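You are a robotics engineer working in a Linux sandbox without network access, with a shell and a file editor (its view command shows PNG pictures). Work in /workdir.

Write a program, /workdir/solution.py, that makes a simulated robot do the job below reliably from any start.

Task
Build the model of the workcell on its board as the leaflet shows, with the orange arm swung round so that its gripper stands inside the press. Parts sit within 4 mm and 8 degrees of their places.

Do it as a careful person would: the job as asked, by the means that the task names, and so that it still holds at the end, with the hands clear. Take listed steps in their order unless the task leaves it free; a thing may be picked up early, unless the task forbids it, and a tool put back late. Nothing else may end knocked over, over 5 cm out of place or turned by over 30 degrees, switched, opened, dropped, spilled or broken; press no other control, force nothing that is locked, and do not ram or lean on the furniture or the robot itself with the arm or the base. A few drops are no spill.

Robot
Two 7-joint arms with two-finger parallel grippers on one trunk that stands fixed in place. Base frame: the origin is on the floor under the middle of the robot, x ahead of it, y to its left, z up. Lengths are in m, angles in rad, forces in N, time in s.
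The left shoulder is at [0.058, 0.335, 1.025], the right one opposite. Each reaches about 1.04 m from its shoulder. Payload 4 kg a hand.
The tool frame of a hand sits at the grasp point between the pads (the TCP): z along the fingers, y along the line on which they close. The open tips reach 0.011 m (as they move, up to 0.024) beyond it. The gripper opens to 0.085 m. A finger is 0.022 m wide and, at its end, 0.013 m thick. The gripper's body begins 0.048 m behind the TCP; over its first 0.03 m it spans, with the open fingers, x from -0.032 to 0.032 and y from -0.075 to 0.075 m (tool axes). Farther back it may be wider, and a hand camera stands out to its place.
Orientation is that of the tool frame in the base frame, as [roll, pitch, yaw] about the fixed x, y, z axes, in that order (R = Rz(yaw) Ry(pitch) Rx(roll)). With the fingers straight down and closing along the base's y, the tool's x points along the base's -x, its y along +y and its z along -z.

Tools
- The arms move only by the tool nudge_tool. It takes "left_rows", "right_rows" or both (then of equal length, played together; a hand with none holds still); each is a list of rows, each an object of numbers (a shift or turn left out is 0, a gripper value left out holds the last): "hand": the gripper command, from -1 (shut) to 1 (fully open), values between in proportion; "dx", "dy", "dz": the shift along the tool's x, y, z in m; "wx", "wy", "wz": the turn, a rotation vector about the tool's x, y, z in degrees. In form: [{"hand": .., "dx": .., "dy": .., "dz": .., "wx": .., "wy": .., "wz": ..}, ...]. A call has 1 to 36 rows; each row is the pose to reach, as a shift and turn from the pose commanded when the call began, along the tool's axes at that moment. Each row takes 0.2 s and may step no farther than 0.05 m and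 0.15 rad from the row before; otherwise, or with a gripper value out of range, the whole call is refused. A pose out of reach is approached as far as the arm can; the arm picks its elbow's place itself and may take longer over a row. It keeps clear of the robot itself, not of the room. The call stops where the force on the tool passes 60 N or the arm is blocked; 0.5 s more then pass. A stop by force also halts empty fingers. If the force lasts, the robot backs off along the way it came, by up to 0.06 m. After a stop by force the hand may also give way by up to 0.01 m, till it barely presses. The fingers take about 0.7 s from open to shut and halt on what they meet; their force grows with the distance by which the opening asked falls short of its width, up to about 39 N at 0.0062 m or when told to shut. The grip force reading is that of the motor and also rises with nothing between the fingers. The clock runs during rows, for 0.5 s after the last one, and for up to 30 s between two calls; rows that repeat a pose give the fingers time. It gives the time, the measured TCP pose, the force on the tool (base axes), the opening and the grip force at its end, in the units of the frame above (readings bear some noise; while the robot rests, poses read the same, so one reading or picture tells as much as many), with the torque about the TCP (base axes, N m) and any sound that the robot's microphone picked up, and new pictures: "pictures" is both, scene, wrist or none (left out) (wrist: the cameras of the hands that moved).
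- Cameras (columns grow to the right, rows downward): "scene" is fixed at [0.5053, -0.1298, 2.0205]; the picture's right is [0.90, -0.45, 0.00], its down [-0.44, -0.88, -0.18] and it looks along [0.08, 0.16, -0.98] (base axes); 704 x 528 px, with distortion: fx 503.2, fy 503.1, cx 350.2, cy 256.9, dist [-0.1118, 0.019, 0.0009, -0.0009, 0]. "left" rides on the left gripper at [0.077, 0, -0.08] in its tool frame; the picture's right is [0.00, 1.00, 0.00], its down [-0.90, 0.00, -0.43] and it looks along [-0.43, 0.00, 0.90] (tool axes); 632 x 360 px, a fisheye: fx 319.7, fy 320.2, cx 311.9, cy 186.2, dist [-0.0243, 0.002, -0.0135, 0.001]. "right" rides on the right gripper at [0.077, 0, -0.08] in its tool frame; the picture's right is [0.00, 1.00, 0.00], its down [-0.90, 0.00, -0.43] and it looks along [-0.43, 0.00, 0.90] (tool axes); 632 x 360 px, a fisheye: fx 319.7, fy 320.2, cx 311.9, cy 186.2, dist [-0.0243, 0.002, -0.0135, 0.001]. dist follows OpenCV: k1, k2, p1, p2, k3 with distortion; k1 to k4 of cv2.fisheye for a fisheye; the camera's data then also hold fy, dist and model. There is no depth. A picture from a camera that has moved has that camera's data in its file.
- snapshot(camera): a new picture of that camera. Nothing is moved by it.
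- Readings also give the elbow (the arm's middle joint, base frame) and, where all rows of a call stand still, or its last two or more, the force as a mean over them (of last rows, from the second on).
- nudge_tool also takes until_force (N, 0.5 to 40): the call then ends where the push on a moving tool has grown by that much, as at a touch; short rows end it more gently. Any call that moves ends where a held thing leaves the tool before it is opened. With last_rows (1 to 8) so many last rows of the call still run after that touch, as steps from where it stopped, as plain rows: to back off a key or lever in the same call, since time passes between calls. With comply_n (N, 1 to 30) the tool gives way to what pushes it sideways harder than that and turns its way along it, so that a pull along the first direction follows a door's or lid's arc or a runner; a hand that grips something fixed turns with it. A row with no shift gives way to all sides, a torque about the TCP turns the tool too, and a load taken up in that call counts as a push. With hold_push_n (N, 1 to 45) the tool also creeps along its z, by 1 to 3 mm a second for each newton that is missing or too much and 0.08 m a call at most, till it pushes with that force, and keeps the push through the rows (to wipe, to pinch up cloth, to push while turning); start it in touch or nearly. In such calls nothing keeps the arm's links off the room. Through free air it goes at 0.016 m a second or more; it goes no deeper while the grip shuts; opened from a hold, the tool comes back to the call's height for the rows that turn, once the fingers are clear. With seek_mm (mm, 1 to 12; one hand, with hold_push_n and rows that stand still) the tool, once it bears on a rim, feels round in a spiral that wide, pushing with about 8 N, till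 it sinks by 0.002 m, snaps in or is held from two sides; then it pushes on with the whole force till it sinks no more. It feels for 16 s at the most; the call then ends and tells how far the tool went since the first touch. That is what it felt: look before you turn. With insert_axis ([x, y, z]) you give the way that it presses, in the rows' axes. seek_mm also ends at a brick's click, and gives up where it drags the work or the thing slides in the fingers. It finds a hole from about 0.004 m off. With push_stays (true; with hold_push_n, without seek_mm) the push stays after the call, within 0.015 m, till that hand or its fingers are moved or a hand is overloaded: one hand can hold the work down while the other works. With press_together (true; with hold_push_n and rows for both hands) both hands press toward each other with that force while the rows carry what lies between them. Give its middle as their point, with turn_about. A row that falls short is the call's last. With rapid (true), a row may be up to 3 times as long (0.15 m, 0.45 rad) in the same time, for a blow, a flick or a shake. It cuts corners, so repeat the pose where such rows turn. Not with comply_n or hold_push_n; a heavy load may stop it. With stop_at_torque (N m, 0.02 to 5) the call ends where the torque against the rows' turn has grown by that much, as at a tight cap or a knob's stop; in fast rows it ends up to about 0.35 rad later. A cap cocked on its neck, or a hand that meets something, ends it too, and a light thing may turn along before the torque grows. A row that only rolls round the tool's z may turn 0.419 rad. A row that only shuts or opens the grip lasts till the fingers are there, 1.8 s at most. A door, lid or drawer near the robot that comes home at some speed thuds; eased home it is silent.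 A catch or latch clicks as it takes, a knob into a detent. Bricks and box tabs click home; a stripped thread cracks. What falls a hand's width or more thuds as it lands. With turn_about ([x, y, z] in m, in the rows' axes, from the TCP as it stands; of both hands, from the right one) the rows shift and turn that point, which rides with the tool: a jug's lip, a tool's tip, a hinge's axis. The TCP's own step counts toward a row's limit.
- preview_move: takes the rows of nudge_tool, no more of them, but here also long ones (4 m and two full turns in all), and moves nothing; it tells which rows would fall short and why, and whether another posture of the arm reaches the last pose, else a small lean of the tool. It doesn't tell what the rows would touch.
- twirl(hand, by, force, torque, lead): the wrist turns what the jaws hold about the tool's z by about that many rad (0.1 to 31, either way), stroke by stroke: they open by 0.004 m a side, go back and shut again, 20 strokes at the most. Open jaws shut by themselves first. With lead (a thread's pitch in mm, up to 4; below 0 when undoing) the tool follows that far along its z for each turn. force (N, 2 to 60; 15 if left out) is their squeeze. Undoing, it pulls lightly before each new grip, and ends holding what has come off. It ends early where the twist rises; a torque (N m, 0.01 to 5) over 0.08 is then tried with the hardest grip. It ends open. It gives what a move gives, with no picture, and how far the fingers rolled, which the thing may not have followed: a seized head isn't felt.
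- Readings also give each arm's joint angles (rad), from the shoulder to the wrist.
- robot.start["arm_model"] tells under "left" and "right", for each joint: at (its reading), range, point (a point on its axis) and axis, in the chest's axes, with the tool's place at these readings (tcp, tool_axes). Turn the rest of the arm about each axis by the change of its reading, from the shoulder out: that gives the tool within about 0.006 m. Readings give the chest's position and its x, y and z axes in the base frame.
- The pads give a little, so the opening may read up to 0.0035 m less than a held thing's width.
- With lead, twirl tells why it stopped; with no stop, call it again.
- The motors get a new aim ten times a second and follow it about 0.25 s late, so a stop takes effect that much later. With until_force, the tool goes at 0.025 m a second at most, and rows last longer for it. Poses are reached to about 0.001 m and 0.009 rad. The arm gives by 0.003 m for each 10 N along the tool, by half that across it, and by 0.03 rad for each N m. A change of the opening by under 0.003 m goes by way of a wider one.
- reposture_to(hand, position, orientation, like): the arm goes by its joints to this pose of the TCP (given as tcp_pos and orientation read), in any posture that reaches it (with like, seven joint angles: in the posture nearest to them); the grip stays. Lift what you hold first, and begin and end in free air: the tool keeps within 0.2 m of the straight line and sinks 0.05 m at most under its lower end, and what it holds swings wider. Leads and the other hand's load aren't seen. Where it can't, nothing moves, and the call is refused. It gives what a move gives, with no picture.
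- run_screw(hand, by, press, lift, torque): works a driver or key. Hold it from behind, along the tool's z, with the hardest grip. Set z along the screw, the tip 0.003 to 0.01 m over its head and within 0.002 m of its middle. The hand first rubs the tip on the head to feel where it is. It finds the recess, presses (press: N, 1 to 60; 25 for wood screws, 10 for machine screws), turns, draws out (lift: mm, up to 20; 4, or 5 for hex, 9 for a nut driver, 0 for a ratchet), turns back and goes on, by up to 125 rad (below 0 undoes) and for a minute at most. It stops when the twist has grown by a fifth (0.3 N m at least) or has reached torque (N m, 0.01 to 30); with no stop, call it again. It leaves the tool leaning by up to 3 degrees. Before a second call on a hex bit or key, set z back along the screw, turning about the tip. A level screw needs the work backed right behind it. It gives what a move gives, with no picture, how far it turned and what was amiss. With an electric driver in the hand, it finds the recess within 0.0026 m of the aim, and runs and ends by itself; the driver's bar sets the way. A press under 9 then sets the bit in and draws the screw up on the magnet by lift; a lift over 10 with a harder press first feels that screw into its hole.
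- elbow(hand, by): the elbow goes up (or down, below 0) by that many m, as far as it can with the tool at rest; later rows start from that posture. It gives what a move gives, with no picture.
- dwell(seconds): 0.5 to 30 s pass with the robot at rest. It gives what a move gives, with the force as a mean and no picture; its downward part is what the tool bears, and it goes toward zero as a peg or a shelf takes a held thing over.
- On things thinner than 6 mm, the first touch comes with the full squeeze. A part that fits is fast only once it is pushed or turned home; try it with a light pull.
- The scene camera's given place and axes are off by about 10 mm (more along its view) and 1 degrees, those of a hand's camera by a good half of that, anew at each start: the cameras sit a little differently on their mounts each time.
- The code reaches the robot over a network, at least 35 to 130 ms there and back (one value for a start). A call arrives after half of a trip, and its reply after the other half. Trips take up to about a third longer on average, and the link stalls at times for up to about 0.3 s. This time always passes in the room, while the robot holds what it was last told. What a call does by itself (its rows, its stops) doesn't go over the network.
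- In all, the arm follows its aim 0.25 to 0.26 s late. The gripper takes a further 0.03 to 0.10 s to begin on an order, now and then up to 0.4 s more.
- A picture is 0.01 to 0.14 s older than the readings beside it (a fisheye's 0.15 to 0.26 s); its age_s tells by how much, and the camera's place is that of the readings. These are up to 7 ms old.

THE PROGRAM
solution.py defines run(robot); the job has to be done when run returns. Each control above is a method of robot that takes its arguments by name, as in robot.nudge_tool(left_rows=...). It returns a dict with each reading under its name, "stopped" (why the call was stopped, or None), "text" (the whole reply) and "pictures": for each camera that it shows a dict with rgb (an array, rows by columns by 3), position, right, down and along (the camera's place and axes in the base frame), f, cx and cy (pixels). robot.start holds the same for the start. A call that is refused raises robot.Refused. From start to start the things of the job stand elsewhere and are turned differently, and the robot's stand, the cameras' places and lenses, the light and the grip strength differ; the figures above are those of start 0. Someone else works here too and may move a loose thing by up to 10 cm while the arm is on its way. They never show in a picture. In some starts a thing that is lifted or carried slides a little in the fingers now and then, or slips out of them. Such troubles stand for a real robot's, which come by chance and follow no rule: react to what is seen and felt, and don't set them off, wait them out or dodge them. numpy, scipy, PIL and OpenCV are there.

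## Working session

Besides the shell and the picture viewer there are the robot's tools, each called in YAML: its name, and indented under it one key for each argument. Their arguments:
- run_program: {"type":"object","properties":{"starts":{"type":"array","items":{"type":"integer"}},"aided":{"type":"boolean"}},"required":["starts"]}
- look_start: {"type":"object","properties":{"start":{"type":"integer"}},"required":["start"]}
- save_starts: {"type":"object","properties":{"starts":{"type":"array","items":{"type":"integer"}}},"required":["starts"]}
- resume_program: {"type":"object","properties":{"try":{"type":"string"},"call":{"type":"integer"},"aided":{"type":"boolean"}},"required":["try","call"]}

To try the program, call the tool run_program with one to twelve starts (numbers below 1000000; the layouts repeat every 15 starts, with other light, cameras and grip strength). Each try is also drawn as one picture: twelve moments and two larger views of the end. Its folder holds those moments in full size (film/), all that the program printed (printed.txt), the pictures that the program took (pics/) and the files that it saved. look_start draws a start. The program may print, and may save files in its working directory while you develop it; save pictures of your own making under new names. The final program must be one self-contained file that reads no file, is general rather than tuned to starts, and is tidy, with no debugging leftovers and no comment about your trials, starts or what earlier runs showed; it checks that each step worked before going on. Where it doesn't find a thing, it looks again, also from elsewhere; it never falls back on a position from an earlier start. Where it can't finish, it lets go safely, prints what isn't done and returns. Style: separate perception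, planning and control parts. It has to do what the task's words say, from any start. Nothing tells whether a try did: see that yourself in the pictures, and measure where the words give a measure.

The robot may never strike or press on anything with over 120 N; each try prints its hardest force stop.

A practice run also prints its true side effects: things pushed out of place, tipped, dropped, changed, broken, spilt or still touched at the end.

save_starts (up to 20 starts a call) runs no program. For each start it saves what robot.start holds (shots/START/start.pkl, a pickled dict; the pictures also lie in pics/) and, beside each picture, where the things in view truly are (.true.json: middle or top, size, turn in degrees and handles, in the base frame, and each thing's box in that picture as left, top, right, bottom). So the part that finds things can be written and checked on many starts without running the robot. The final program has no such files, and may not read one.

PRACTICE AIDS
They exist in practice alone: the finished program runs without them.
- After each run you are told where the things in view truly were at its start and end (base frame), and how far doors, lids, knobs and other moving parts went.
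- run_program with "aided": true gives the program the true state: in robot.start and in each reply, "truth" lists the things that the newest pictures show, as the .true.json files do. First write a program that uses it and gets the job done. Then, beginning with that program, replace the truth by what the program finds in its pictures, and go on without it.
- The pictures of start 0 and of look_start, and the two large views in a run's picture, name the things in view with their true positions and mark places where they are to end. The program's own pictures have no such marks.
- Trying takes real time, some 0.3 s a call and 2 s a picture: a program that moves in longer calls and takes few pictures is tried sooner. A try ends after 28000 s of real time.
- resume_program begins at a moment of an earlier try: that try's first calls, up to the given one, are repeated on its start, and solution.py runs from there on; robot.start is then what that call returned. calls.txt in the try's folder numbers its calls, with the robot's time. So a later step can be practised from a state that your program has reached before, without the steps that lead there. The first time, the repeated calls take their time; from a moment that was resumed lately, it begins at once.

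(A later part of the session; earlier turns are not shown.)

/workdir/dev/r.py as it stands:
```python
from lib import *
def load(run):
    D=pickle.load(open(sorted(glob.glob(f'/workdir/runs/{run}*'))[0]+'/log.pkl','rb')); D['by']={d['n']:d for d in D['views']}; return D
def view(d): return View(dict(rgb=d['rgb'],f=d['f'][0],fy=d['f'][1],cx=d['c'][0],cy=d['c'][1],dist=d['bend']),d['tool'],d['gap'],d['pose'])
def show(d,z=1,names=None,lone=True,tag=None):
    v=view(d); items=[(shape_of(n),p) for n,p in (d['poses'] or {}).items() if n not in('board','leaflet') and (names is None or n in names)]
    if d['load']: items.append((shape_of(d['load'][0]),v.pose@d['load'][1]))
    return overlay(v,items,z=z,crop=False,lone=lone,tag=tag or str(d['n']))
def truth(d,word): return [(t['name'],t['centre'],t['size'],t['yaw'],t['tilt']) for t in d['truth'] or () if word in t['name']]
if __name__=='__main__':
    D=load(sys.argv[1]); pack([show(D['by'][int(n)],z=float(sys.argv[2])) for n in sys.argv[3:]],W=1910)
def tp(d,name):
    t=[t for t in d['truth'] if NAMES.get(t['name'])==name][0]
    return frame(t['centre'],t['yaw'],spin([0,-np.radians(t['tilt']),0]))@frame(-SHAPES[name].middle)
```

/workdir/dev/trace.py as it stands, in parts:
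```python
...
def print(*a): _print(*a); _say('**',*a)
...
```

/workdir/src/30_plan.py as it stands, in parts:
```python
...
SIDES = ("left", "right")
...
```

View /workdir/v/a.png

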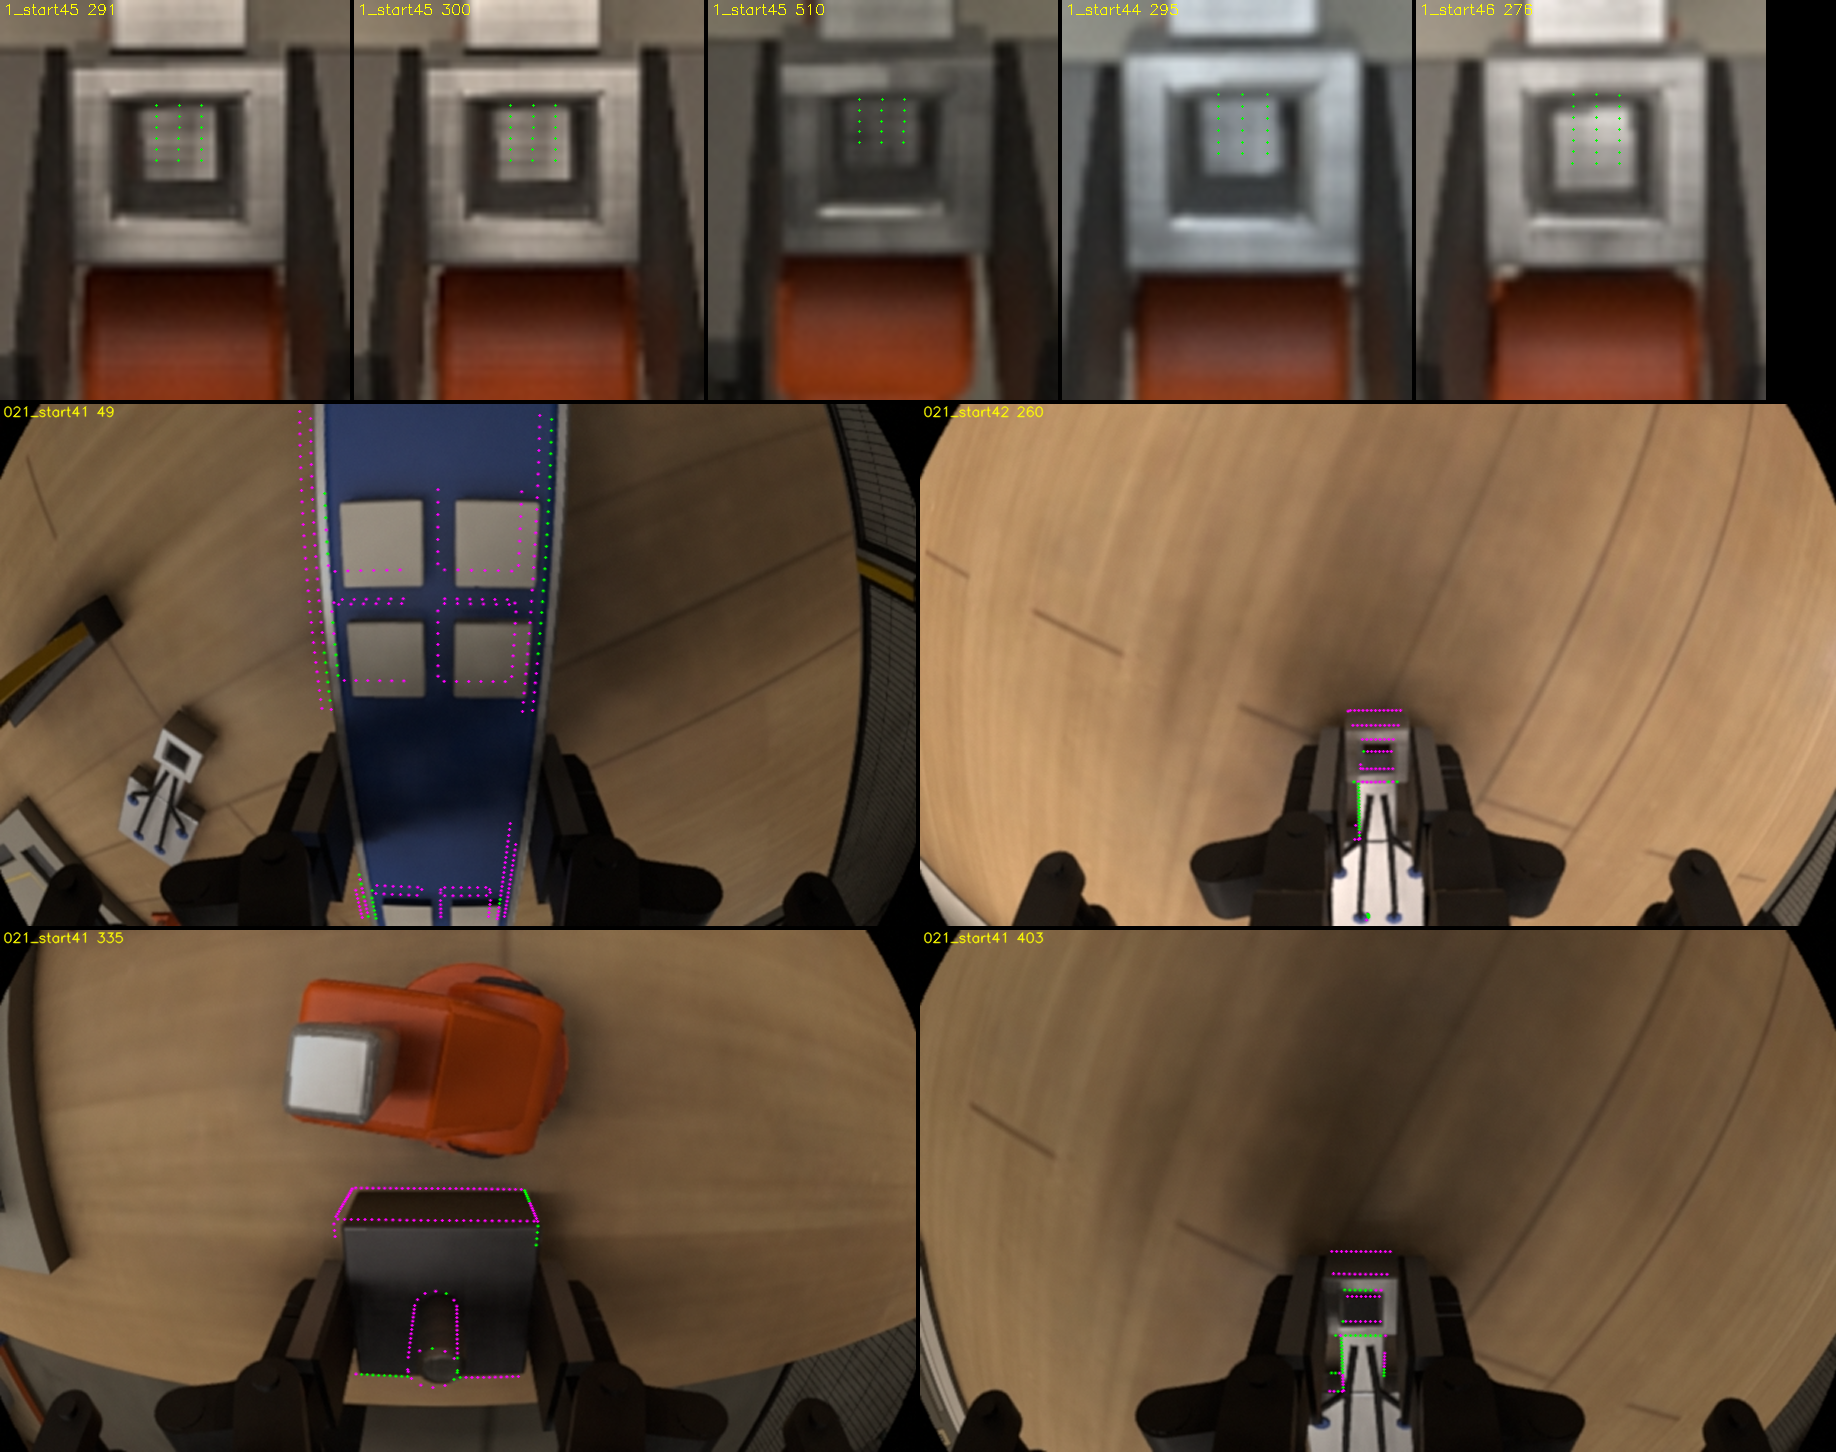

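```bash
cd /workdir && grep -v "fit check\|unsettled\|seated tool\|  fit refit _measure" runs/021_start43/trace.txt | grep -E "PLAN|\*\*|find|load|check|_take" | awk '/PLAN left fence/{p=1} p' | grep -v "pedestal\| arm \|forearm" | cut -c1-165; sed -n 2,6p runs/021_start41/trace.txt | cut -c1-170; cd dev; cat > t8.py <<'E'
from r import *
for run in ('021_start45','021_start41','021_start44'):
  D=load(run)
  for side in SIDES:
    o=[]
    for d in [d for d in D['views'] if d['side']==side][::3][:11]:
        v=view(d); r,g,b=np.log(v.smooth+6).transpose(2,0,1); ref=np.dstack([g,r-g,b-g])[180,300]-v.colours[180,300]; o.append(f"{d['n']}:{ref[0]:.1f},{ref[1]:.2f},{ref[2]:.2f}")
    print(run[4:],side[0],' '.join(o))
E
python t8.py
```

```text
[158 257.9] PLAN left fence left c3.7 w4 s[ 0.  0. 88.] tw50 lean35 h-44>-90 r706>725 final True
[163 268.6]   fit refit _take fence 0.90/80 [-0.41 -0.76 -0.02  0.01 -0.01  0.22]
[167 274.9] load left fence 0.28 gap 4.0 [-0.99  0.73 -0.03 -0.   -0.01  0.27] in tool [-54.38   4.    83.6 ]
[169 277.8] ** left fence: the grip missed
[176 286.0] find left fence True [866.27 421.68 738.22] [-0.01 -0.01  1.  ] -44.06838138133126 ERR [ 0.72  0.42 -1.98] tilt 0.7/0
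[176 286.0] PLAN left fence left c3.4 w4 s[ 0.  0. 88.] tw0 lean45 h-44>-90 r685>723 final True
[179 291.6]   fit refit _take fence 0.77/239 [-0.67 -0.85  0.23 -0.34  0.29  0.2 ]
[183 296.9] load left fence 1.00 gap 3.8 [ 0.13 -0.23  0.11 -0.03  0.07 -0.06] in tool [-62.39   0.17  77.21]
[219 341.9] check left fence True 2 [ 1.04 -0.6   0.51 -0.   -0.31 -0.09] ERR [ 0.58 -0.19  0.1 ] tilt 0.3/0
[292 440.1] PLAN gripper right c5.9 w18 s[0. 0. 8.] tw0 lean0 h-89>-90 r711>642 final False
[297 464.7]   fit refit _take gripper 0.80/411 [-0.6   1.57 -0.07 -0.03 -0.01 -0.16]
[301 469.6] load gripper 0.46 gap 17.8 [-3.7   1.95  0.08 -0.   -0.   -0.07] in tool [-1.63  0.74 29.72]
[309 478.0] PLAN gripper right c5.7 w18 s[0. 0. 8.] tw0 lean0 h-90>-90 r640>642 final False
[312 495.4]   fit refit _take gripper 0.80/410 [ 0.69 -1.31 -0.2  -0.03  0.    0.3 ]
[316 500.2] load gripper 0.59 gap 17.7 [-0.08  0.95 -0.08 -0.03  0.   -0.8 ] in tool [-0.91  0.73 29.6 ]
[324 508.0] PLAN gripper right c5.7 w18 s[0. 0. 8.] tw0 lean0 h-90>-90 r643>642 final False
[327 525.8]   fit refit _take gripper 0.74/414 [ 0.27 -1.88 -0.01  0.07 -0.    0.45]
[331 530.7] load gripper 0.49 gap 17.9 [-1.38  9.56  0.12  0.01 -0.    2.06] in tool [-7.6   1.29 27.51]
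[339 538.4] PLAN gripper right c5.7 w18 s[0. 0. 8.] tw0 lean0 h90>90 r638>642 final False
[343 561.1]   fit refit _take gripper 0.14/383 [-0.36  0.46 -0.04 -0.   -0.    0.22]
[343 561.1] ** gripper: it does not show where it was
[350 569.2] find gripper True [ 690.4  -246.16  753.02] [-0.   -0.07 -1.  ] 86.99987589482087 ERR [-0.01 -0.58 -1.56] tilt 176.1/0
[350 569.2] ** gripper: no way to grip it was found
[356 604.5] find gripper True [ 690.66 -247.    739.96] [0.01 0.01 1.  ] -92.65162467892111 ERR [ 0.29 -0.86 -0.12] tilt 0.7/0
[356 604.5] PLAN gripper right c1.7 w18 s[0. 0. 8.] tw0 lean24 h87>90 r630>715 final True
[359 610.8]   fit refit _take gripper 0.86/369 [ 0.54  1.32 -0.5  -0.04 -0.02  0.01]
[363 615.7] load gripper 0.72 gap 18.1 [-0.16  0.45  0.47  0.08 -0.01 -0.31] in tool [-3.86  0.66 31.11]
[393 662.5] check gripper True 4 [-0.59 -0.59 -0.22 -1.76 -0.03  0.02] ERR [-0.64 -1.09 -0.21] tilt 5.3/5
[393 662.5] PLAN crown left c0.3 w54 s[ 0.  0. 11.] tw0 lean0 h-12>-0 r554>612 final True
[397 668.3]   fit refit _take crown 0.95/264 [-0.63 -0.93 -0.86 -0.08 -0.1  -0.02]
[401 673.6] load crown 0.78 gap 53.9 [-0.9   0.81  0.08  0.03 -0.05 -0.14] in tool [-0.   -0.05 25.01]
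[403 677.6] ** crown: stopped in row 6 (left hand): the held thing left the tool; the commanded pose is now the measured one
[409 682.8] find crown True [594.21 439.99 758.08] [ 0.01 -0.   -1.  ] -146.13550170977464 ERR [-0.69 -0.06 -1.72] tilt 179.3/0
[422 705.3] ** crown: no way to grip it was found
[430 745.8] find crown True [594.4  440.36 758.75] [ 0.01 -0.   -1.  ] -100.41346590010366 ERR [-0.54  0.36 -1.05] tilt 179.6/0
[430 745.8] PLAN crown left c14.0 w54 s[ 0.  0. 11.] tw0 lean-15 h6>-0 r629>668 final False
[433 778.8]   fit refit _take crown 0.91/239 [ 0.69  0.83 -0.05 -0.03  0.2  -0.11]
[437 784.3] load crown 0.98 gap 53.9 [-1.12 -1.71  0.21 -0.03 -0.02 -0.1 ] in tool [-4.06 -0.11  6.76]
[443 796.3] ** crown SLID [ 1.56  0.06 -2.37 -0.1   0.7  -0.05]
[446 801.0] PLAN crown right c3.7 w54 s[ 0.  0. 11.] tw0 lean-25 h-0>-0 r703>642 final True
[452 815.0]   fit refit _take crown 0.61/277 [-1.33  0.07  1.13 -0.05 -0.25  0.13]
[456 821.1] load crown 0.37 gap 53.8 [ 1.07 -3.72 -0.12 -0.01  0.    0.03] in tool [-9.58  0.64 17.35]
[458 824.0] ** crown: the grip missed
[465 831.6] find crown True [ 606.61 -269.01  782.2 ] [1.   0.01 0.  ] -90.2668130726594 ERR [ 0.41 -0.95  2.25] tilt 89.7/90
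[465 831.6] PLAN crown right c4.4 w54 s[ 0.  0. 11.] tw0 lean-15 h0>-0 r648>638 final True
[468 836.5]   fit refit _take crown 0.49/302 [ 1.5   0.97 -0.7   0.05  0.2   0.35]
[472 842.7] load crown 0.45 gap 54.0 [-1.06 -2.46  0.17 -0.01 -0.04  0.34] in tool [-8.89  0.83 17.81]
[555 1014.2] ** crown: it does not go in
[555 1014.2] PLAN crown right c6.7 w54 s[ 0.  0. 11.] tw0 lean-25 h0>-0 r700>642 final True
[559 1017.3]   fit refit _take crown 0.64/277 [-0.42  1.45 -0.36  0.12  0.1  -0.63]
[563 1023.6] load crown 0.39 gap 54.0 [-1.55  1.05  0.36  0.01  0.01  0.3 ] in tool [-10.66   0.64  18.29]
[565 1026.2] ** crown: the grip missed
[572 1034.5] find crown True [ 627.11 -265.2   781.24] [-1.   -0.01 -0.02] -89.88179087530865 ERR [ 1.31 -0.25  1.03] tilt 91.3/90
[572 1034.5] PLAN crown left c4.2 w54 s[ 0.  0. 11.] tw0 lean76 h0>-0 r671>689 final True
[577 1047.0]   fit refit _take crown 0.63/276 [ 0.82  0.48 -0.51 -0.03  0.05  0.25]
[581 1052.8] load crown 0.45 gap 53.9 [-0.77  1.27 -0.67  0.19 -0.01  0.05] in tool [ 0.89 -0.37 26.31]
[598 1077.8] check crown True 1 [ 0.24 -0.59  0.41  0.01  0.21  0.41] ERR [-1.45 -0.19  0.05] tilt 0.1/0
[598 1077.8] PLAN cabinet left c0.8 w52 s[ 0.  0. 26.] tw0 lean-5 h95>90 r558>614 final True
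[602 1084.0]   fit refit _take cabinet 0.90/185 [ 0.82  0.86 -0.5   0.01 -0.05 -0.31]
[606 1089.5] load cabinet 0.65 gap 52.2 [-3.18 -2.09 -0.12 -0.04 -0.01 -0.23] in tool [ 0.04  0.04 35.51]
[620 1106.6] check cabinet True 1 [-0.59  0.73  0.6   0.04  0.01  0.43] ERR [-0.27 -0.51 -0.38] tilt 0.1/0
[635 1137.2] ** The model is built.
[ 42  68.5] PLAN conveyor right c0.3 w42 s[ 0.  0. 44.] tw0 lean-0 h-26>0 r700>694 final True
[ 45 102.1]   fit refit _take conveyor 0.82/596 [-0.43  0.11  0.35  0.    0.05 -0.09]
[ 46 104.9]   call {'until_force': 7} [ 751.2 -342.2  793.5] F [-0.1, -0.9, 0.5] M [0.01, 0.02, -0.02] gap 0.0646 
[ 49 107.6] load conveyor 0.34 gap 42.0 [-3.51 -0.63  0.77  0.02  0.02  1.05] in tool [ 0.1  -0.25 52.92]
[ 51 110.4] ** conveyor: the grip missed
start45 l 6:5.1,0.20,-0.36 15:5.0,0.19,-0.35 77:5.0,0.19,-0.34 89:5.1,0.19,-0.34 102:5.1,0.19,-0.34 114:5.0,0.19,-0.35 128:5.0,0.20,-0.37 143:5.0,0.20,-0.37 161:5.0,0.20,-0.36 180:5.0,0.19,-0.36 196:5.0,0.20,-0.36
start45 r 26:4.9,0.24,-0.37 35:4.8,0.24,-0.37 46:4.8,0.25,-0.35 58:4.8,0.25,-0.36 72:4.8,0.25,-0.36 153:4.8,0.13,-0.19 182:4.7,0.12,-0.19 251:4.9,0.11,-0.19 260:4.9,0.11,-0.18 274:4.9,0.24,-0.38 285:4.9,0.14,-0.20
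start41 l 6:5.0,0.24,-0.36 15:4.9,0.25,-0.37 84:4.9,0.25,-0.37 96:4.9,0.12,-0.18 110:4.9,0.13,-0.21 123:4.8,0.24,-0.34 135:4.8,0.24,-0.35 166:4.8,0.13,-0.20 181:4.8,0.19,-0.30 205:4.9,0.25,-0.37 222:4.8,0.25,-0.38
start41 r 26:4.9,0.22,-0.34 35:4.6,0.22,-0.33 45:4.7,0.22,-0.33 58:4.7,0.22,-0.33 70:4.6,0.25,-0.37 141:4.8,0.22,-0.33 156:4.8,0.22,-0.34 191:4.8,0.22,-0.35 215:4.7,0.22,-0.34 246:4.5,0.17,-0.29 280:4.6,0.23,-0.36
start44 l 6:5.0,0.17,-0.30 15:4.8,0.17,-0.30 80:4.9,0.17,-0.30 92:4.9,0.17,-0.28 106:4.9,0.17,-0.29 117:4.8,0.17,-0.29 132:4.8,0.18,-0.33 151:4.8,0.18,-0.33 168:5.0,0.17,-0.29 186:5.0,0.18,-0.32 308:4.9,0.18,-0.31
start44 r 26:5.2,0.15,-0.28 35:5.0,0.15,-0.27 45:4.9,0.16,-0.27 57:4.8,0.17,-0.30 68:4.8,0.17,-0.30 145:5.1,0.15,-0.27 193:5.0,0.14,-0.26 211:5.0,0.16,-0.29 224:5.1,0.15,-0.27 239:4.9,0.16,-0.27 253:5.2,0.15,-0.27
```

```bash
cd /workdir && wc -l src/*.py && cat src/00_head.py src/10_shapes.py
```

```text
  105 src/00_head.py
  266 src/10_shapes.py
  202 src/20_see.py
  137 src/25_search.py
  235 src/28_scene.py
  348 src/30_plan.py
  468 src/40_control.py
 1761 total
"""Builds the workcell model on its layout board, step by step as the leaflet shows.

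The file has four parts: the shapes of the things, perception, planning and control.
Poses are 4 x 4 matrices in the base frame, in metres; shapes are written down in millimetres.
"""
import collections
import contextlib
import functools
import itertools
from dataclasses import dataclass

import cv2
import numpy as np
from scipy.ndimage import maximum_filter
from scipy.optimize import least_squares
from scipy.spatial import ConvexHull
from scipy.spatial.transform import Rotation

MM = 0.001
UP = np.array([0.0, 0.0, 1.0])
BENCH = np.array([[0.45, -0.55, 0.68], [1.08, 0.72, 0.82]])  # the space before the robot that is searched


def frame(position=(0, 0, 0), yaw=0.0, rotation=None):
    """A pose from a position, a turn about z in degrees and a rotation that precedes that turn."""
    pose = np.eye(4)
    c, s = np.cos(np.radians(yaw)), np.sin(np.radians(yaw))
    pose[:2, :2] = [[c, -s], [s, c]]
    if rotation is not None:
        pose[:3, :3] = pose[:3, :3] @ rotation
    pose[:3, 3] = position
    return pose


def spin(vector):
    return Rotation.from_rotvec(vector).as_matrix()


def turn_of(rotation):
    return Rotation.from_matrix(rotation[:3, :3]).as_rotvec()


def inverse(pose):
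    return frame(-pose[:3, 3] @ pose[:3, :3], rotation=pose[:3, :3].T)


def apply(pose, points):
    return np.asarray(points, float) @ pose[:3, :3].T + pose[:3, 3]


def shifted(pose, shift):
    return frame(pose[:3, 3] + shift, rotation=pose[:3, :3])


def moved(pose, step, pivot):
    """The pose after a shift step[:3] and a turn step[3:] about the pivot."""
    rotation = spin(step[3:])
    return frame(pivot + step[:3] + rotation @ (pose[:3, 3] - pivot), rotation=rotation @ pose[:3, :3])


def turned(pose, degrees, pivot):
    """The pose after a turn about the upright through the pivot."""
    return moved(pose, np.r_[0, 0, 0, np.radians(degrees) * UP], pivot)


def step_between(start, end):
    """Shift of the origin and rotation vector that lead from one pose to the other."""
    return np.r_[end[:3, 3] - start[:3, 3], turn_of(end[:3, :3] @ start[:3, :3].T)]


def yaw_of(pose):
    return np.degrees(np.arctan2(pose[1, 0] - pose[0, 1], pose[0, 0] + pose[1, 1]))


def tilt_of(pose):
    return np.degrees(np.arccos(np.clip(pose[2, 2], -1, 1)))


def wrap(degrees):
    return (degrees + 180) % 360 - 180


def unit(vectors):
    return vectors / np.maximum(np.linalg.norm(vectors, axis=-1, keepdims=True), 1e-12)


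def attitude(heading, swing=(0, 0, 0)):
    """The tool's rotation: fingers down, swung by a rotation vector, and the camera's side turned to a heading."""
    return frame(yaw=heading)[:3, :3] @ spin(swing) @ np.diag([1.0, -1, -1])


def leaning(heading, lean):
    """The attitude with the fingers leaned toward the camera's side."""
    return attitude(heading, (0, -np.radians(lean), 0))


def heading_and_swing(pose):
    """Undoes attitude."""
    axis = np.cross(-UP, pose[:3, 2])
    swing = unit(axis) * np.arctan2(np.linalg.norm(axis), -pose[2, 2])
    side = spin(-swing) @ pose[:3, 0]
    heading = np.degrees(np.arctan2(side[1], side[0]))
    return heading, swing @ frame(yaw=heading)[:3, :3]


# ======================================================================================
# Shapes
# ======================================================================================

NOTHING, BOARD, POCKET, BLACK, SLATE, GREY, STEEL, WHITE, CREAM, ORANGE, BLUE, YELLOW, BARS, PRINT = range(14)

# The ranges of log brightness, log red to green and log blue to green, each beside that of the bench's wood.
COLOURS = {
    BOARD: ((-0.2, 0.3), (-0.19, -0.11), (0.15, 0.27)), POCKET: ((-1.2, -0.3), (-0.21, -0.08), (0.15, 0.35)),
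    BLACK: ((-2.0, -0.7), (-0.2, -0.02), (0.08, 0.35)), SLATE: ((-1.2, 0.0), (-0.2, -0.04), (0.12, 0.35)),
    GREY: ((-0.6, 0.4), (-0.2, -0.06), (0.14, 0.32)), STEEL: ((-0.5, 0.6), (-0.22, -0.05), (0.13, 0.33)),
    WHITE: ((0.2, 0.7), (-0.2, -0.1), (0.2, 0.32)), CREAM: ((-0.4, 0.5), (-0.17, -0.06), (-0.03, 0.14)),
    ORANGE: ((-1.3, 0.0), (0.3, 0.9), (-0.7, -0.1)), BLUE: ((-1.0, 0.1), (-0.7, -0.3), (0.55, 1.0)),
    YELLOW: ((-0.5, 0.4), (-0.08, 0.14), (-1.2, -0.35)), BARS: ((-1.8, -0.4), (-0.18, 0.06), (-0.05, 0.3)),
    PRINT: ((-0.6, 0.7), (-0.2, -0.08), (0.14, 0.3))}


class Solid:
    """A convex body of one material, given by its corners in mm."""

    def __init__(self, corners, material, smooth=False, crisp=True):
        self.corners = np.asarray(corners, float) * MM
        self.material, self.smooth, self.crisp = material, smooth, crisp
        hull = ConvexHull(self.corners)
        planes, face = np.unique(hull.equations.round(6) + 0.0, axis=0, return_inverse=True)
        self.normals, self.offsets = planes[:, :3], -planes[:, 3]
        self.triangles = self.corners[hull.simplices]
        self.triangle_normals = hull.equations[:, :3]
        face = face.ravel()
        self.edges = [self.corners[np.delete(hull.simplices[i], k)]
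                      for i, others in enumerate(hull.neighbors) for k, j in enumerate(others)
                      if i < j and self.normals[face[i]] @ self.normals[face[j]] < 0.9999]

    def depth(self, points):
        """Roughly how far the points lie outside; below zero inside."""
        return (points @ self.normals.T - self.offsets).max(1)

    def crossing(self, origin, rays):
        """Where the rays go in and out, and by which faces."""
        along = rays @ self.normals.T
        reach = (self.offsets - self.normals @ origin) / np.where(np.abs(along) < 1e-12, 1e-12, along)
        enter, leave = np.where(along <= -1e-12, reach, -np.inf), np.where(along > -1e-12, reach, np.inf)
        first, last, rows = enter.argmax(1), leave.argmin(1), np.arange(len(rays))
        return enter[rows, first], leave[rows, last], first, last


def box(xs, ys, zs, material, **how):
    """A box; a single number stands for a span that is centred on zero."""
    spans = [(-span / 2, span / 2) if np.isscalar(span) else span for span in (xs, ys, zs)]
    return Solid(list(itertools.product(*spans)), material, **how)


def block(x, y, size_x, size_y, zs, material, **how):
    return box((x - size_x / 2, x + size_x / 2), (y - size_y / 2, y + size_y / 2), zs, material, **how)


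def disc(a, b, radius):
    count = 24 if radius > 6 else 12
    angles = (np.arange(count) + 0.5) * 2 * np.pi / count
    radius = radius * 2 / (1 + np.cos(np.pi / count))
    return np.c_[a + radius * np.cos(angles), b + radius * np.sin(angles)]


def post(x, y, radius, zs, material, **how):
    return Solid([(a, b, z) for a, b in disc(x, y, radius) for z in zs], material, smooth=True, **how)


def slab(profile, width, material, **how):
    """An outline in the x-z plane, drawn out along y."""
    return Solid([(x, y, z) for x, z in profile for y in (-width / 2, width / 2)], material, **how)


def both(*values):
    """The values with every choice of signs."""
    return list(itertools.product(*[(-value, value) for value in values]))


class Shape:
    """A union of solids, less some hollows."""

    def __init__(self, solids, hollows=(), spacing=1.5):
        self.solids, self.hollows = solids, hollows
        self.corners = np.vstack([solid.corners for solid in solids])
        self.low, self.high = self.corners.min(0), self.corners.max(0)
        self.middle = (self.low + self.high) / 2
        self.radius = np.linalg.norm(self.corners - self.middle, axis=1).max()
        if spacing:
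            self._sample_edges(spacing * MM)
            self._sample_faces(max(3 * MM, 1.5 * spacing * MM))

    def depth(self, points):
        depth = np.min([solid.depth(points) for solid in self.solids], axis=0)
        return np.max([depth] + [-hollow.depth(points) for hollow in self.hollows], axis=0)

    def _sample_edges(self, spacing):
        points, tangents = [], []
        for solid in [*self.solids, *self.hollows]:
            for start, end in solid.edges if solid.crisp else ():
                count = max(1, int(np.linalg.norm(end - start) / spacing))
                points.append(start + (end - start) * ((np.arange(count) + 0.5) / count)[:, None])
                tangents.append(np.tile(unit(end - start), (count, 1)))
        points, tangents = np.vstack(points), np.vstack(tangents)
        keep = np.abs(self.depth(points)) < 0.1 * MM
        keep &= np.min([solid.depth(points) for solid in self.solids], axis=0) > -0.1 * MM
        self.edge_points, self.edge_tangents = points[keep], tangents[keep]

    def _sample_faces(self, spacing):
        random = np.random.default_rng(0)
        found = []
        for solid, sign in [(solid, 1) for solid in self.solids] + [(hollow, -1) for hollow in self.hollows]:
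            sides = solid.triangles[:, 1:] - solid.triangles[:, :1]
            areas = np.linalg.norm(np.cross(sides[:, 0], sides[:, 1]), axis=1) / 2
            which = random.choice(len(areas), int(4 * areas.sum() / spacing ** 2) + 4, p=areas / areas.sum())
            points = np.einsum("ij,ijk->ik", random.dirichlet(np.ones(3), len(which)), solid.triangles[which])
            found.append(np.c_[points, sign * solid.triangle_normals[which], np.full(len(which), solid.material)])
        found = np.vstack(found)
        outside = self.depth(found[:, :3] + found[:, 3:6] * 0.2 * MM) > 0
        found = found[outside & (self.depth(found[:, :3] - found[:, 3:6] * 0.2 * MM) < 0)]
        found = found[np.unique(np.floor(found[:, :3] / spacing + 0.37), axis=0, return_index=True)[1]]
        self.face_points, self.face_normals, self.face_materials = found[:, :3], found[:, 3:6], found[:, 6].astype(int)

    def rests(self):
        """The poses in which the shape can lie on a level surface at the origin, upright first."""
        centre = self.face_points.mean(0)
        hull = ConvexHull(self.corners)
        rests = [np.eye(4)]
        for plane in np.unique(hull.equations.round(5), axis=0):
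            down = plane[:3]
            feet = self.corners[self.corners @ down + plane[3] > -0.3 * MM]
            rotation = Rotation.align_vectors([-UP], [down])[0].as_matrix()
            foot = ConvexHull((feet - centre) @ rotation[:2].T)
            steady = -foot.equations[:, 2].max() > -0.2 * (centre @ down + plane[3])
            if steady and all(rest[2, :3] @ down > -0.98 for rest in rests):
                rests.append(frame(np.r_[-rotation[:2] @ centre, -plane[3]], rotation=rotation))
        return rests

    def cast(self, pose, origin, rays):
        """For unit rays from one origin: distance, normal, material and smoothness of the first hit."""
        origin, rays = apply(inverse(pose), origin), rays @ pose[:3, :3]
        distance, normal = np.full(len(rays), np.inf), np.zeros((len(rays), 3))
        material, smooth = np.zeros(len(rays), int), np.zeros(len(rays), bool)
        offset = self.middle - origin
        near = np.flatnonzero(offset @ offset - (rays @ offset) ** 2 < self.radius ** 2)
        hollows = [hollow.crossing(origin, rays[near]) for hollow in self.hollows]
        for solid in self.solids if len(near) else ():
            enter, leave, face, _ = solid.crossing(origin, rays[near])
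            facing, stuff = solid.normals[face], np.full(len(near), solid.material)
            for hollow, (start, end, _, wall) in zip(self.hollows, hollows):
                through = (start <= enter + 1e-6) & (enter < end)
                enter = np.where(through, end, enter)
                facing[through], stuff[through] = -hollow.normals[wall[through]], hollow.material
            hit = (enter > 0) & (enter < leave - 1e-6) & (enter < distance[near])
            rows = near[hit]
            distance[rows], normal[rows], material[rows], smooth[rows] = enter[hit], facing[hit], stuff[hit], solid.smooth
        return distance, normal @ pose[:3, :3].T, material, smooth


# The board's frame lies in its top face. Each part's frame lies in its underside, on the axis
# of the foot or socket by which it is fitted, and is parallel to the board's in the finished model.
BOARD_THICKNESS, POCKET_DEPTH, POCKET_PLAY, PAINT = 14, 8, 1.7, (-0.5, 0.02)
POCKETS = {"conveyor": (158, 0, 42, 180), "vat": (-128, 62, 50, 60), "press": (-128, -45, 54, 76),
           "left fence": (-35, 95, 90, 14), "right fence": (70, 95, 90, 14), "pedestal": (35, -45, 44, 44)}

SHAPES = {
    "board": Shape(
        [box(400, 230, (-BOARD_THICKNESS, 0), BOARD), box((-55, 95), (-109.7, -94.8), PAINT, WHITE),
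         block(121, -8, 2, 162, PAINT, YELLOW)] + [block(18.5, y, 207, 2, PAINT, YELLOW) for y in (-89, 73)],
        [block(x, y, a + POCKET_PLAY, b + POCKET_PLAY, (-POCKET_DEPTH, 0), POCKET)
         for x, y, a, b in POCKETS.values()], spacing=3),
    "conveyor": Shape(
        [box(42, 180, (0, 3), BLACK), box(41.6, 180, (41, 49), STEEL), box(37.4, 181, (46, 49.6), BLUE)]
        + [block(x, y, 5.8, 6, (3, 41), STEEL) for x in (-17.9, 17.9) for y in (-79, 0, 79)]
        + [block(x, y, 13, 14, (49.6, 53.3), WHITE) for x, y in both(9, 38.4) + both(9, 58.4)], spacing=2),
    "vat": Shape([slab([(x, z) for x in (-24.9, 24.9) for z in (0, 88)] + [(-10, 98), (10, 98)], 59.6, GREY)],
                 spacing=2),
    "press": Shape(
        [box(53.8, 75.9, (0, 22.5), BLACK), box(49.6, 71.7, (22.5, 55), CREAM), box(43.2, 47, (55, 70.5), STEEL)]
        + [post(x, y, 4, (55, 112), STEEL) for x, y in both(20, 31)]
        + [post(x, y, 2.5, (112, 121), STEEL) for x, y in both(20, 31)], spacing=2),
    "fence": Shape(
        [box(89.6, 14, (0, 16), BLACK), box(80, 4, (94.5, 98), BLACK), box(80, 4, (56, 60.5), BLACK),
         box(80, 4, (16, 28.5), BLACK), box(80, 1.5, (28.5, 94.5), BARS, crisp=False)]
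        + [block(x, 0, 5, 5, (16, 99.6), YELLOW) for x in (-42.5, 42.5)]),
    "pedestal": Shape([box(43.8, 43.8, (0, 21), SLATE), post(0, 0, 4.9, (21, 42.5), STEEL)]),
    "arm": Shape(
        [post(0, 0, 18.9, (0, 21.8), ORANGE), slab(disc(3.2, 31.5, 9.7), 25.8, ORANGE, smooth=True),
         slab(disc(3.2, 31.5, 5.6), 29.2, SLATE, smooth=True),
         slab([(-8, 21.8), (12.3, 21.8), (12.3, 33.9), (-6.4, 57.6), (-23.5, 57.6), (-23.5, 52)], 17.5, ORANGE),
         block(-15, 0, 7.3, 7.3, (57.6, 74.7), STEEL)], spacing=1.2),
    "forearm": Shape(
        [box(21.4, 19.3, (0, 16.5), ORANGE), box((10.7, 23.5), 13.1, (1.6, 14.4), SLATE),
         slab([(-10.7, 0), (-10.7, 14.8), (-68, 12.2), (-68, 0)], 14.3, ORANGE),
         slab(disc(-72.5, 8, 7.5), 17.6, ORANGE, smooth=True), box((-102, -72.5), 13.4, (0, 4.2), ORANGE),
         block(-93, 0, 7.1, 7.1, (4.2, 16.8), STEEL)],
        [box(8.8, 8.8, (0, 16.5), ORANGE)], spacing=1.2),
    "gripper": Shape(
        [box(17.5, 17.5, (0, 12.5), STEEL), box((-33, -8.75), 11.5, (0, 8.4), STEEL),
         box((-77, -33), 35.3, (0, 9), STEEL)]
        + [post(x, y, 2.9, (9, 9.4), BLUE) for x, side in ((-68.7, 6), (-45.5, 13)) for y in (-side, side)],
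        [box(9.8, 9.8, (0, 12.5), STEEL)], spacing=1.2),
    "crown": Shape([box(53.8, 79.9, (0, 19.6), CREAM)], [box(25.6, 53.4, (12.6, 19.6), CREAM)]),
    "cabinet": Shape([box(23.6, 51.5, (0, 39.5), GREY)]),
    "leaflet": Shape([Solid([(x, y + back, z) for x in (-210, 210) for y, z in ((-96, 0), (57, 265))
                             for back in (0, 4)], PRINT)], spacing=4),
}


@dataclass
class Joint:
    """How a part is fitted: on which other part, where (mm), and how deep it goes in or on (mm)."""
    base: str
    place: tuple
    depth: float


# The parts in the order of the leaflet's steps.
JOINTS = {
    **{name: Joint("board", (*POCKETS[name][:2], -POCKET_DEPTH), POCKET_DEPTH)
       for name in ("conveyor", "press", "vat", "right fence", "left fence", "pedestal")},
    "arm": Joint("pedestal", (0, 0, 21), 21.5),
    "forearm": Joint("arm", (-15, 0, 57.6), 17.1),
    "gripper": Joint("forearm", (-93, 0, 4.2), 12.6),
    "crown": Joint("press", (0, 0, 112), 9),
    "cabinet": Joint("crown", (0, 0, 12.6), 7)}

# The parts of the orange arm, and how each comes to hang in the play of its socket.
SAGS = {name: frame(np.array(shift) * MM, rotation=spin([0, -np.radians(droop), 0]))
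        for name, shift, droop in (("arm", (0, 0, 0), 0), ("forearm", (-1.3, 0, 1.2), 3), ("gripper", (0, 0, -0.8), 2))}

# The turn about z, in degrees, after which a kind of thing is the same again.
PERIODS = {"conveyor": 180, "vat": 180, "press": 180, "fence": 180, "pedestal": 90, "arm": 360, "forearm": 360,
           "gripper": 360, "crown": 180, "cabinet": 180, "leaflet": 360}


def kind_of(name):
    return name.split()[-1]


def shape_of(name):
    return SHAPES[kind_of(name)]


def fingertip(gap):
    """How far the fingertips reach beyond the TCP at an opening."""
    return 0.011 + 0.0545 * (np.sqrt(1 - ((gap / 2 - 0.0044) / 0.0572) ** 2) - 0.746)


def hand_boxes(gap):
    """The hand in its tool frame as rows of lowest and highest corners; fingers first."""
    half, tip = gap / 2 / MM, fingertip(gap) / MM
    paired = [(-11.5, half, tip - 40, 11.5, half + 13.5, tip),
              (-16, half + 1, tip - 60, 16, half + 35, tip - 38),
              (-20, max(half - 4, 0), -70, 20, half + 22, tip - 52),
              (-9, 60, -92, 9, 78, -33)]
    single = [(-32, -38, -100, 32, 38, -48), (-20, -75, -95, 20, 75, -70), (-42, -42, -350, 42, 42, -95),
              (35, -22, -122, 100, 22, -80), (35, -48, -172, 92, 48, -138), (-60, -22, -124, -30, 22, -80)]
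    rows = [row for x0, y0, z0, x1, y1, z1 in paired
            for row in ((x0, y0, z0, x1, y1, z1), (x0, -y1, z0, x1, -y0, z1))]
    return np.array(rows + single).reshape(-1, 2, 3) * MM




@functools.cache
def hand_shape(gap):
    return Shape([box(*corners.T / MM, BLACK) for corners in hand_boxes(gap)], spacing=0)
```

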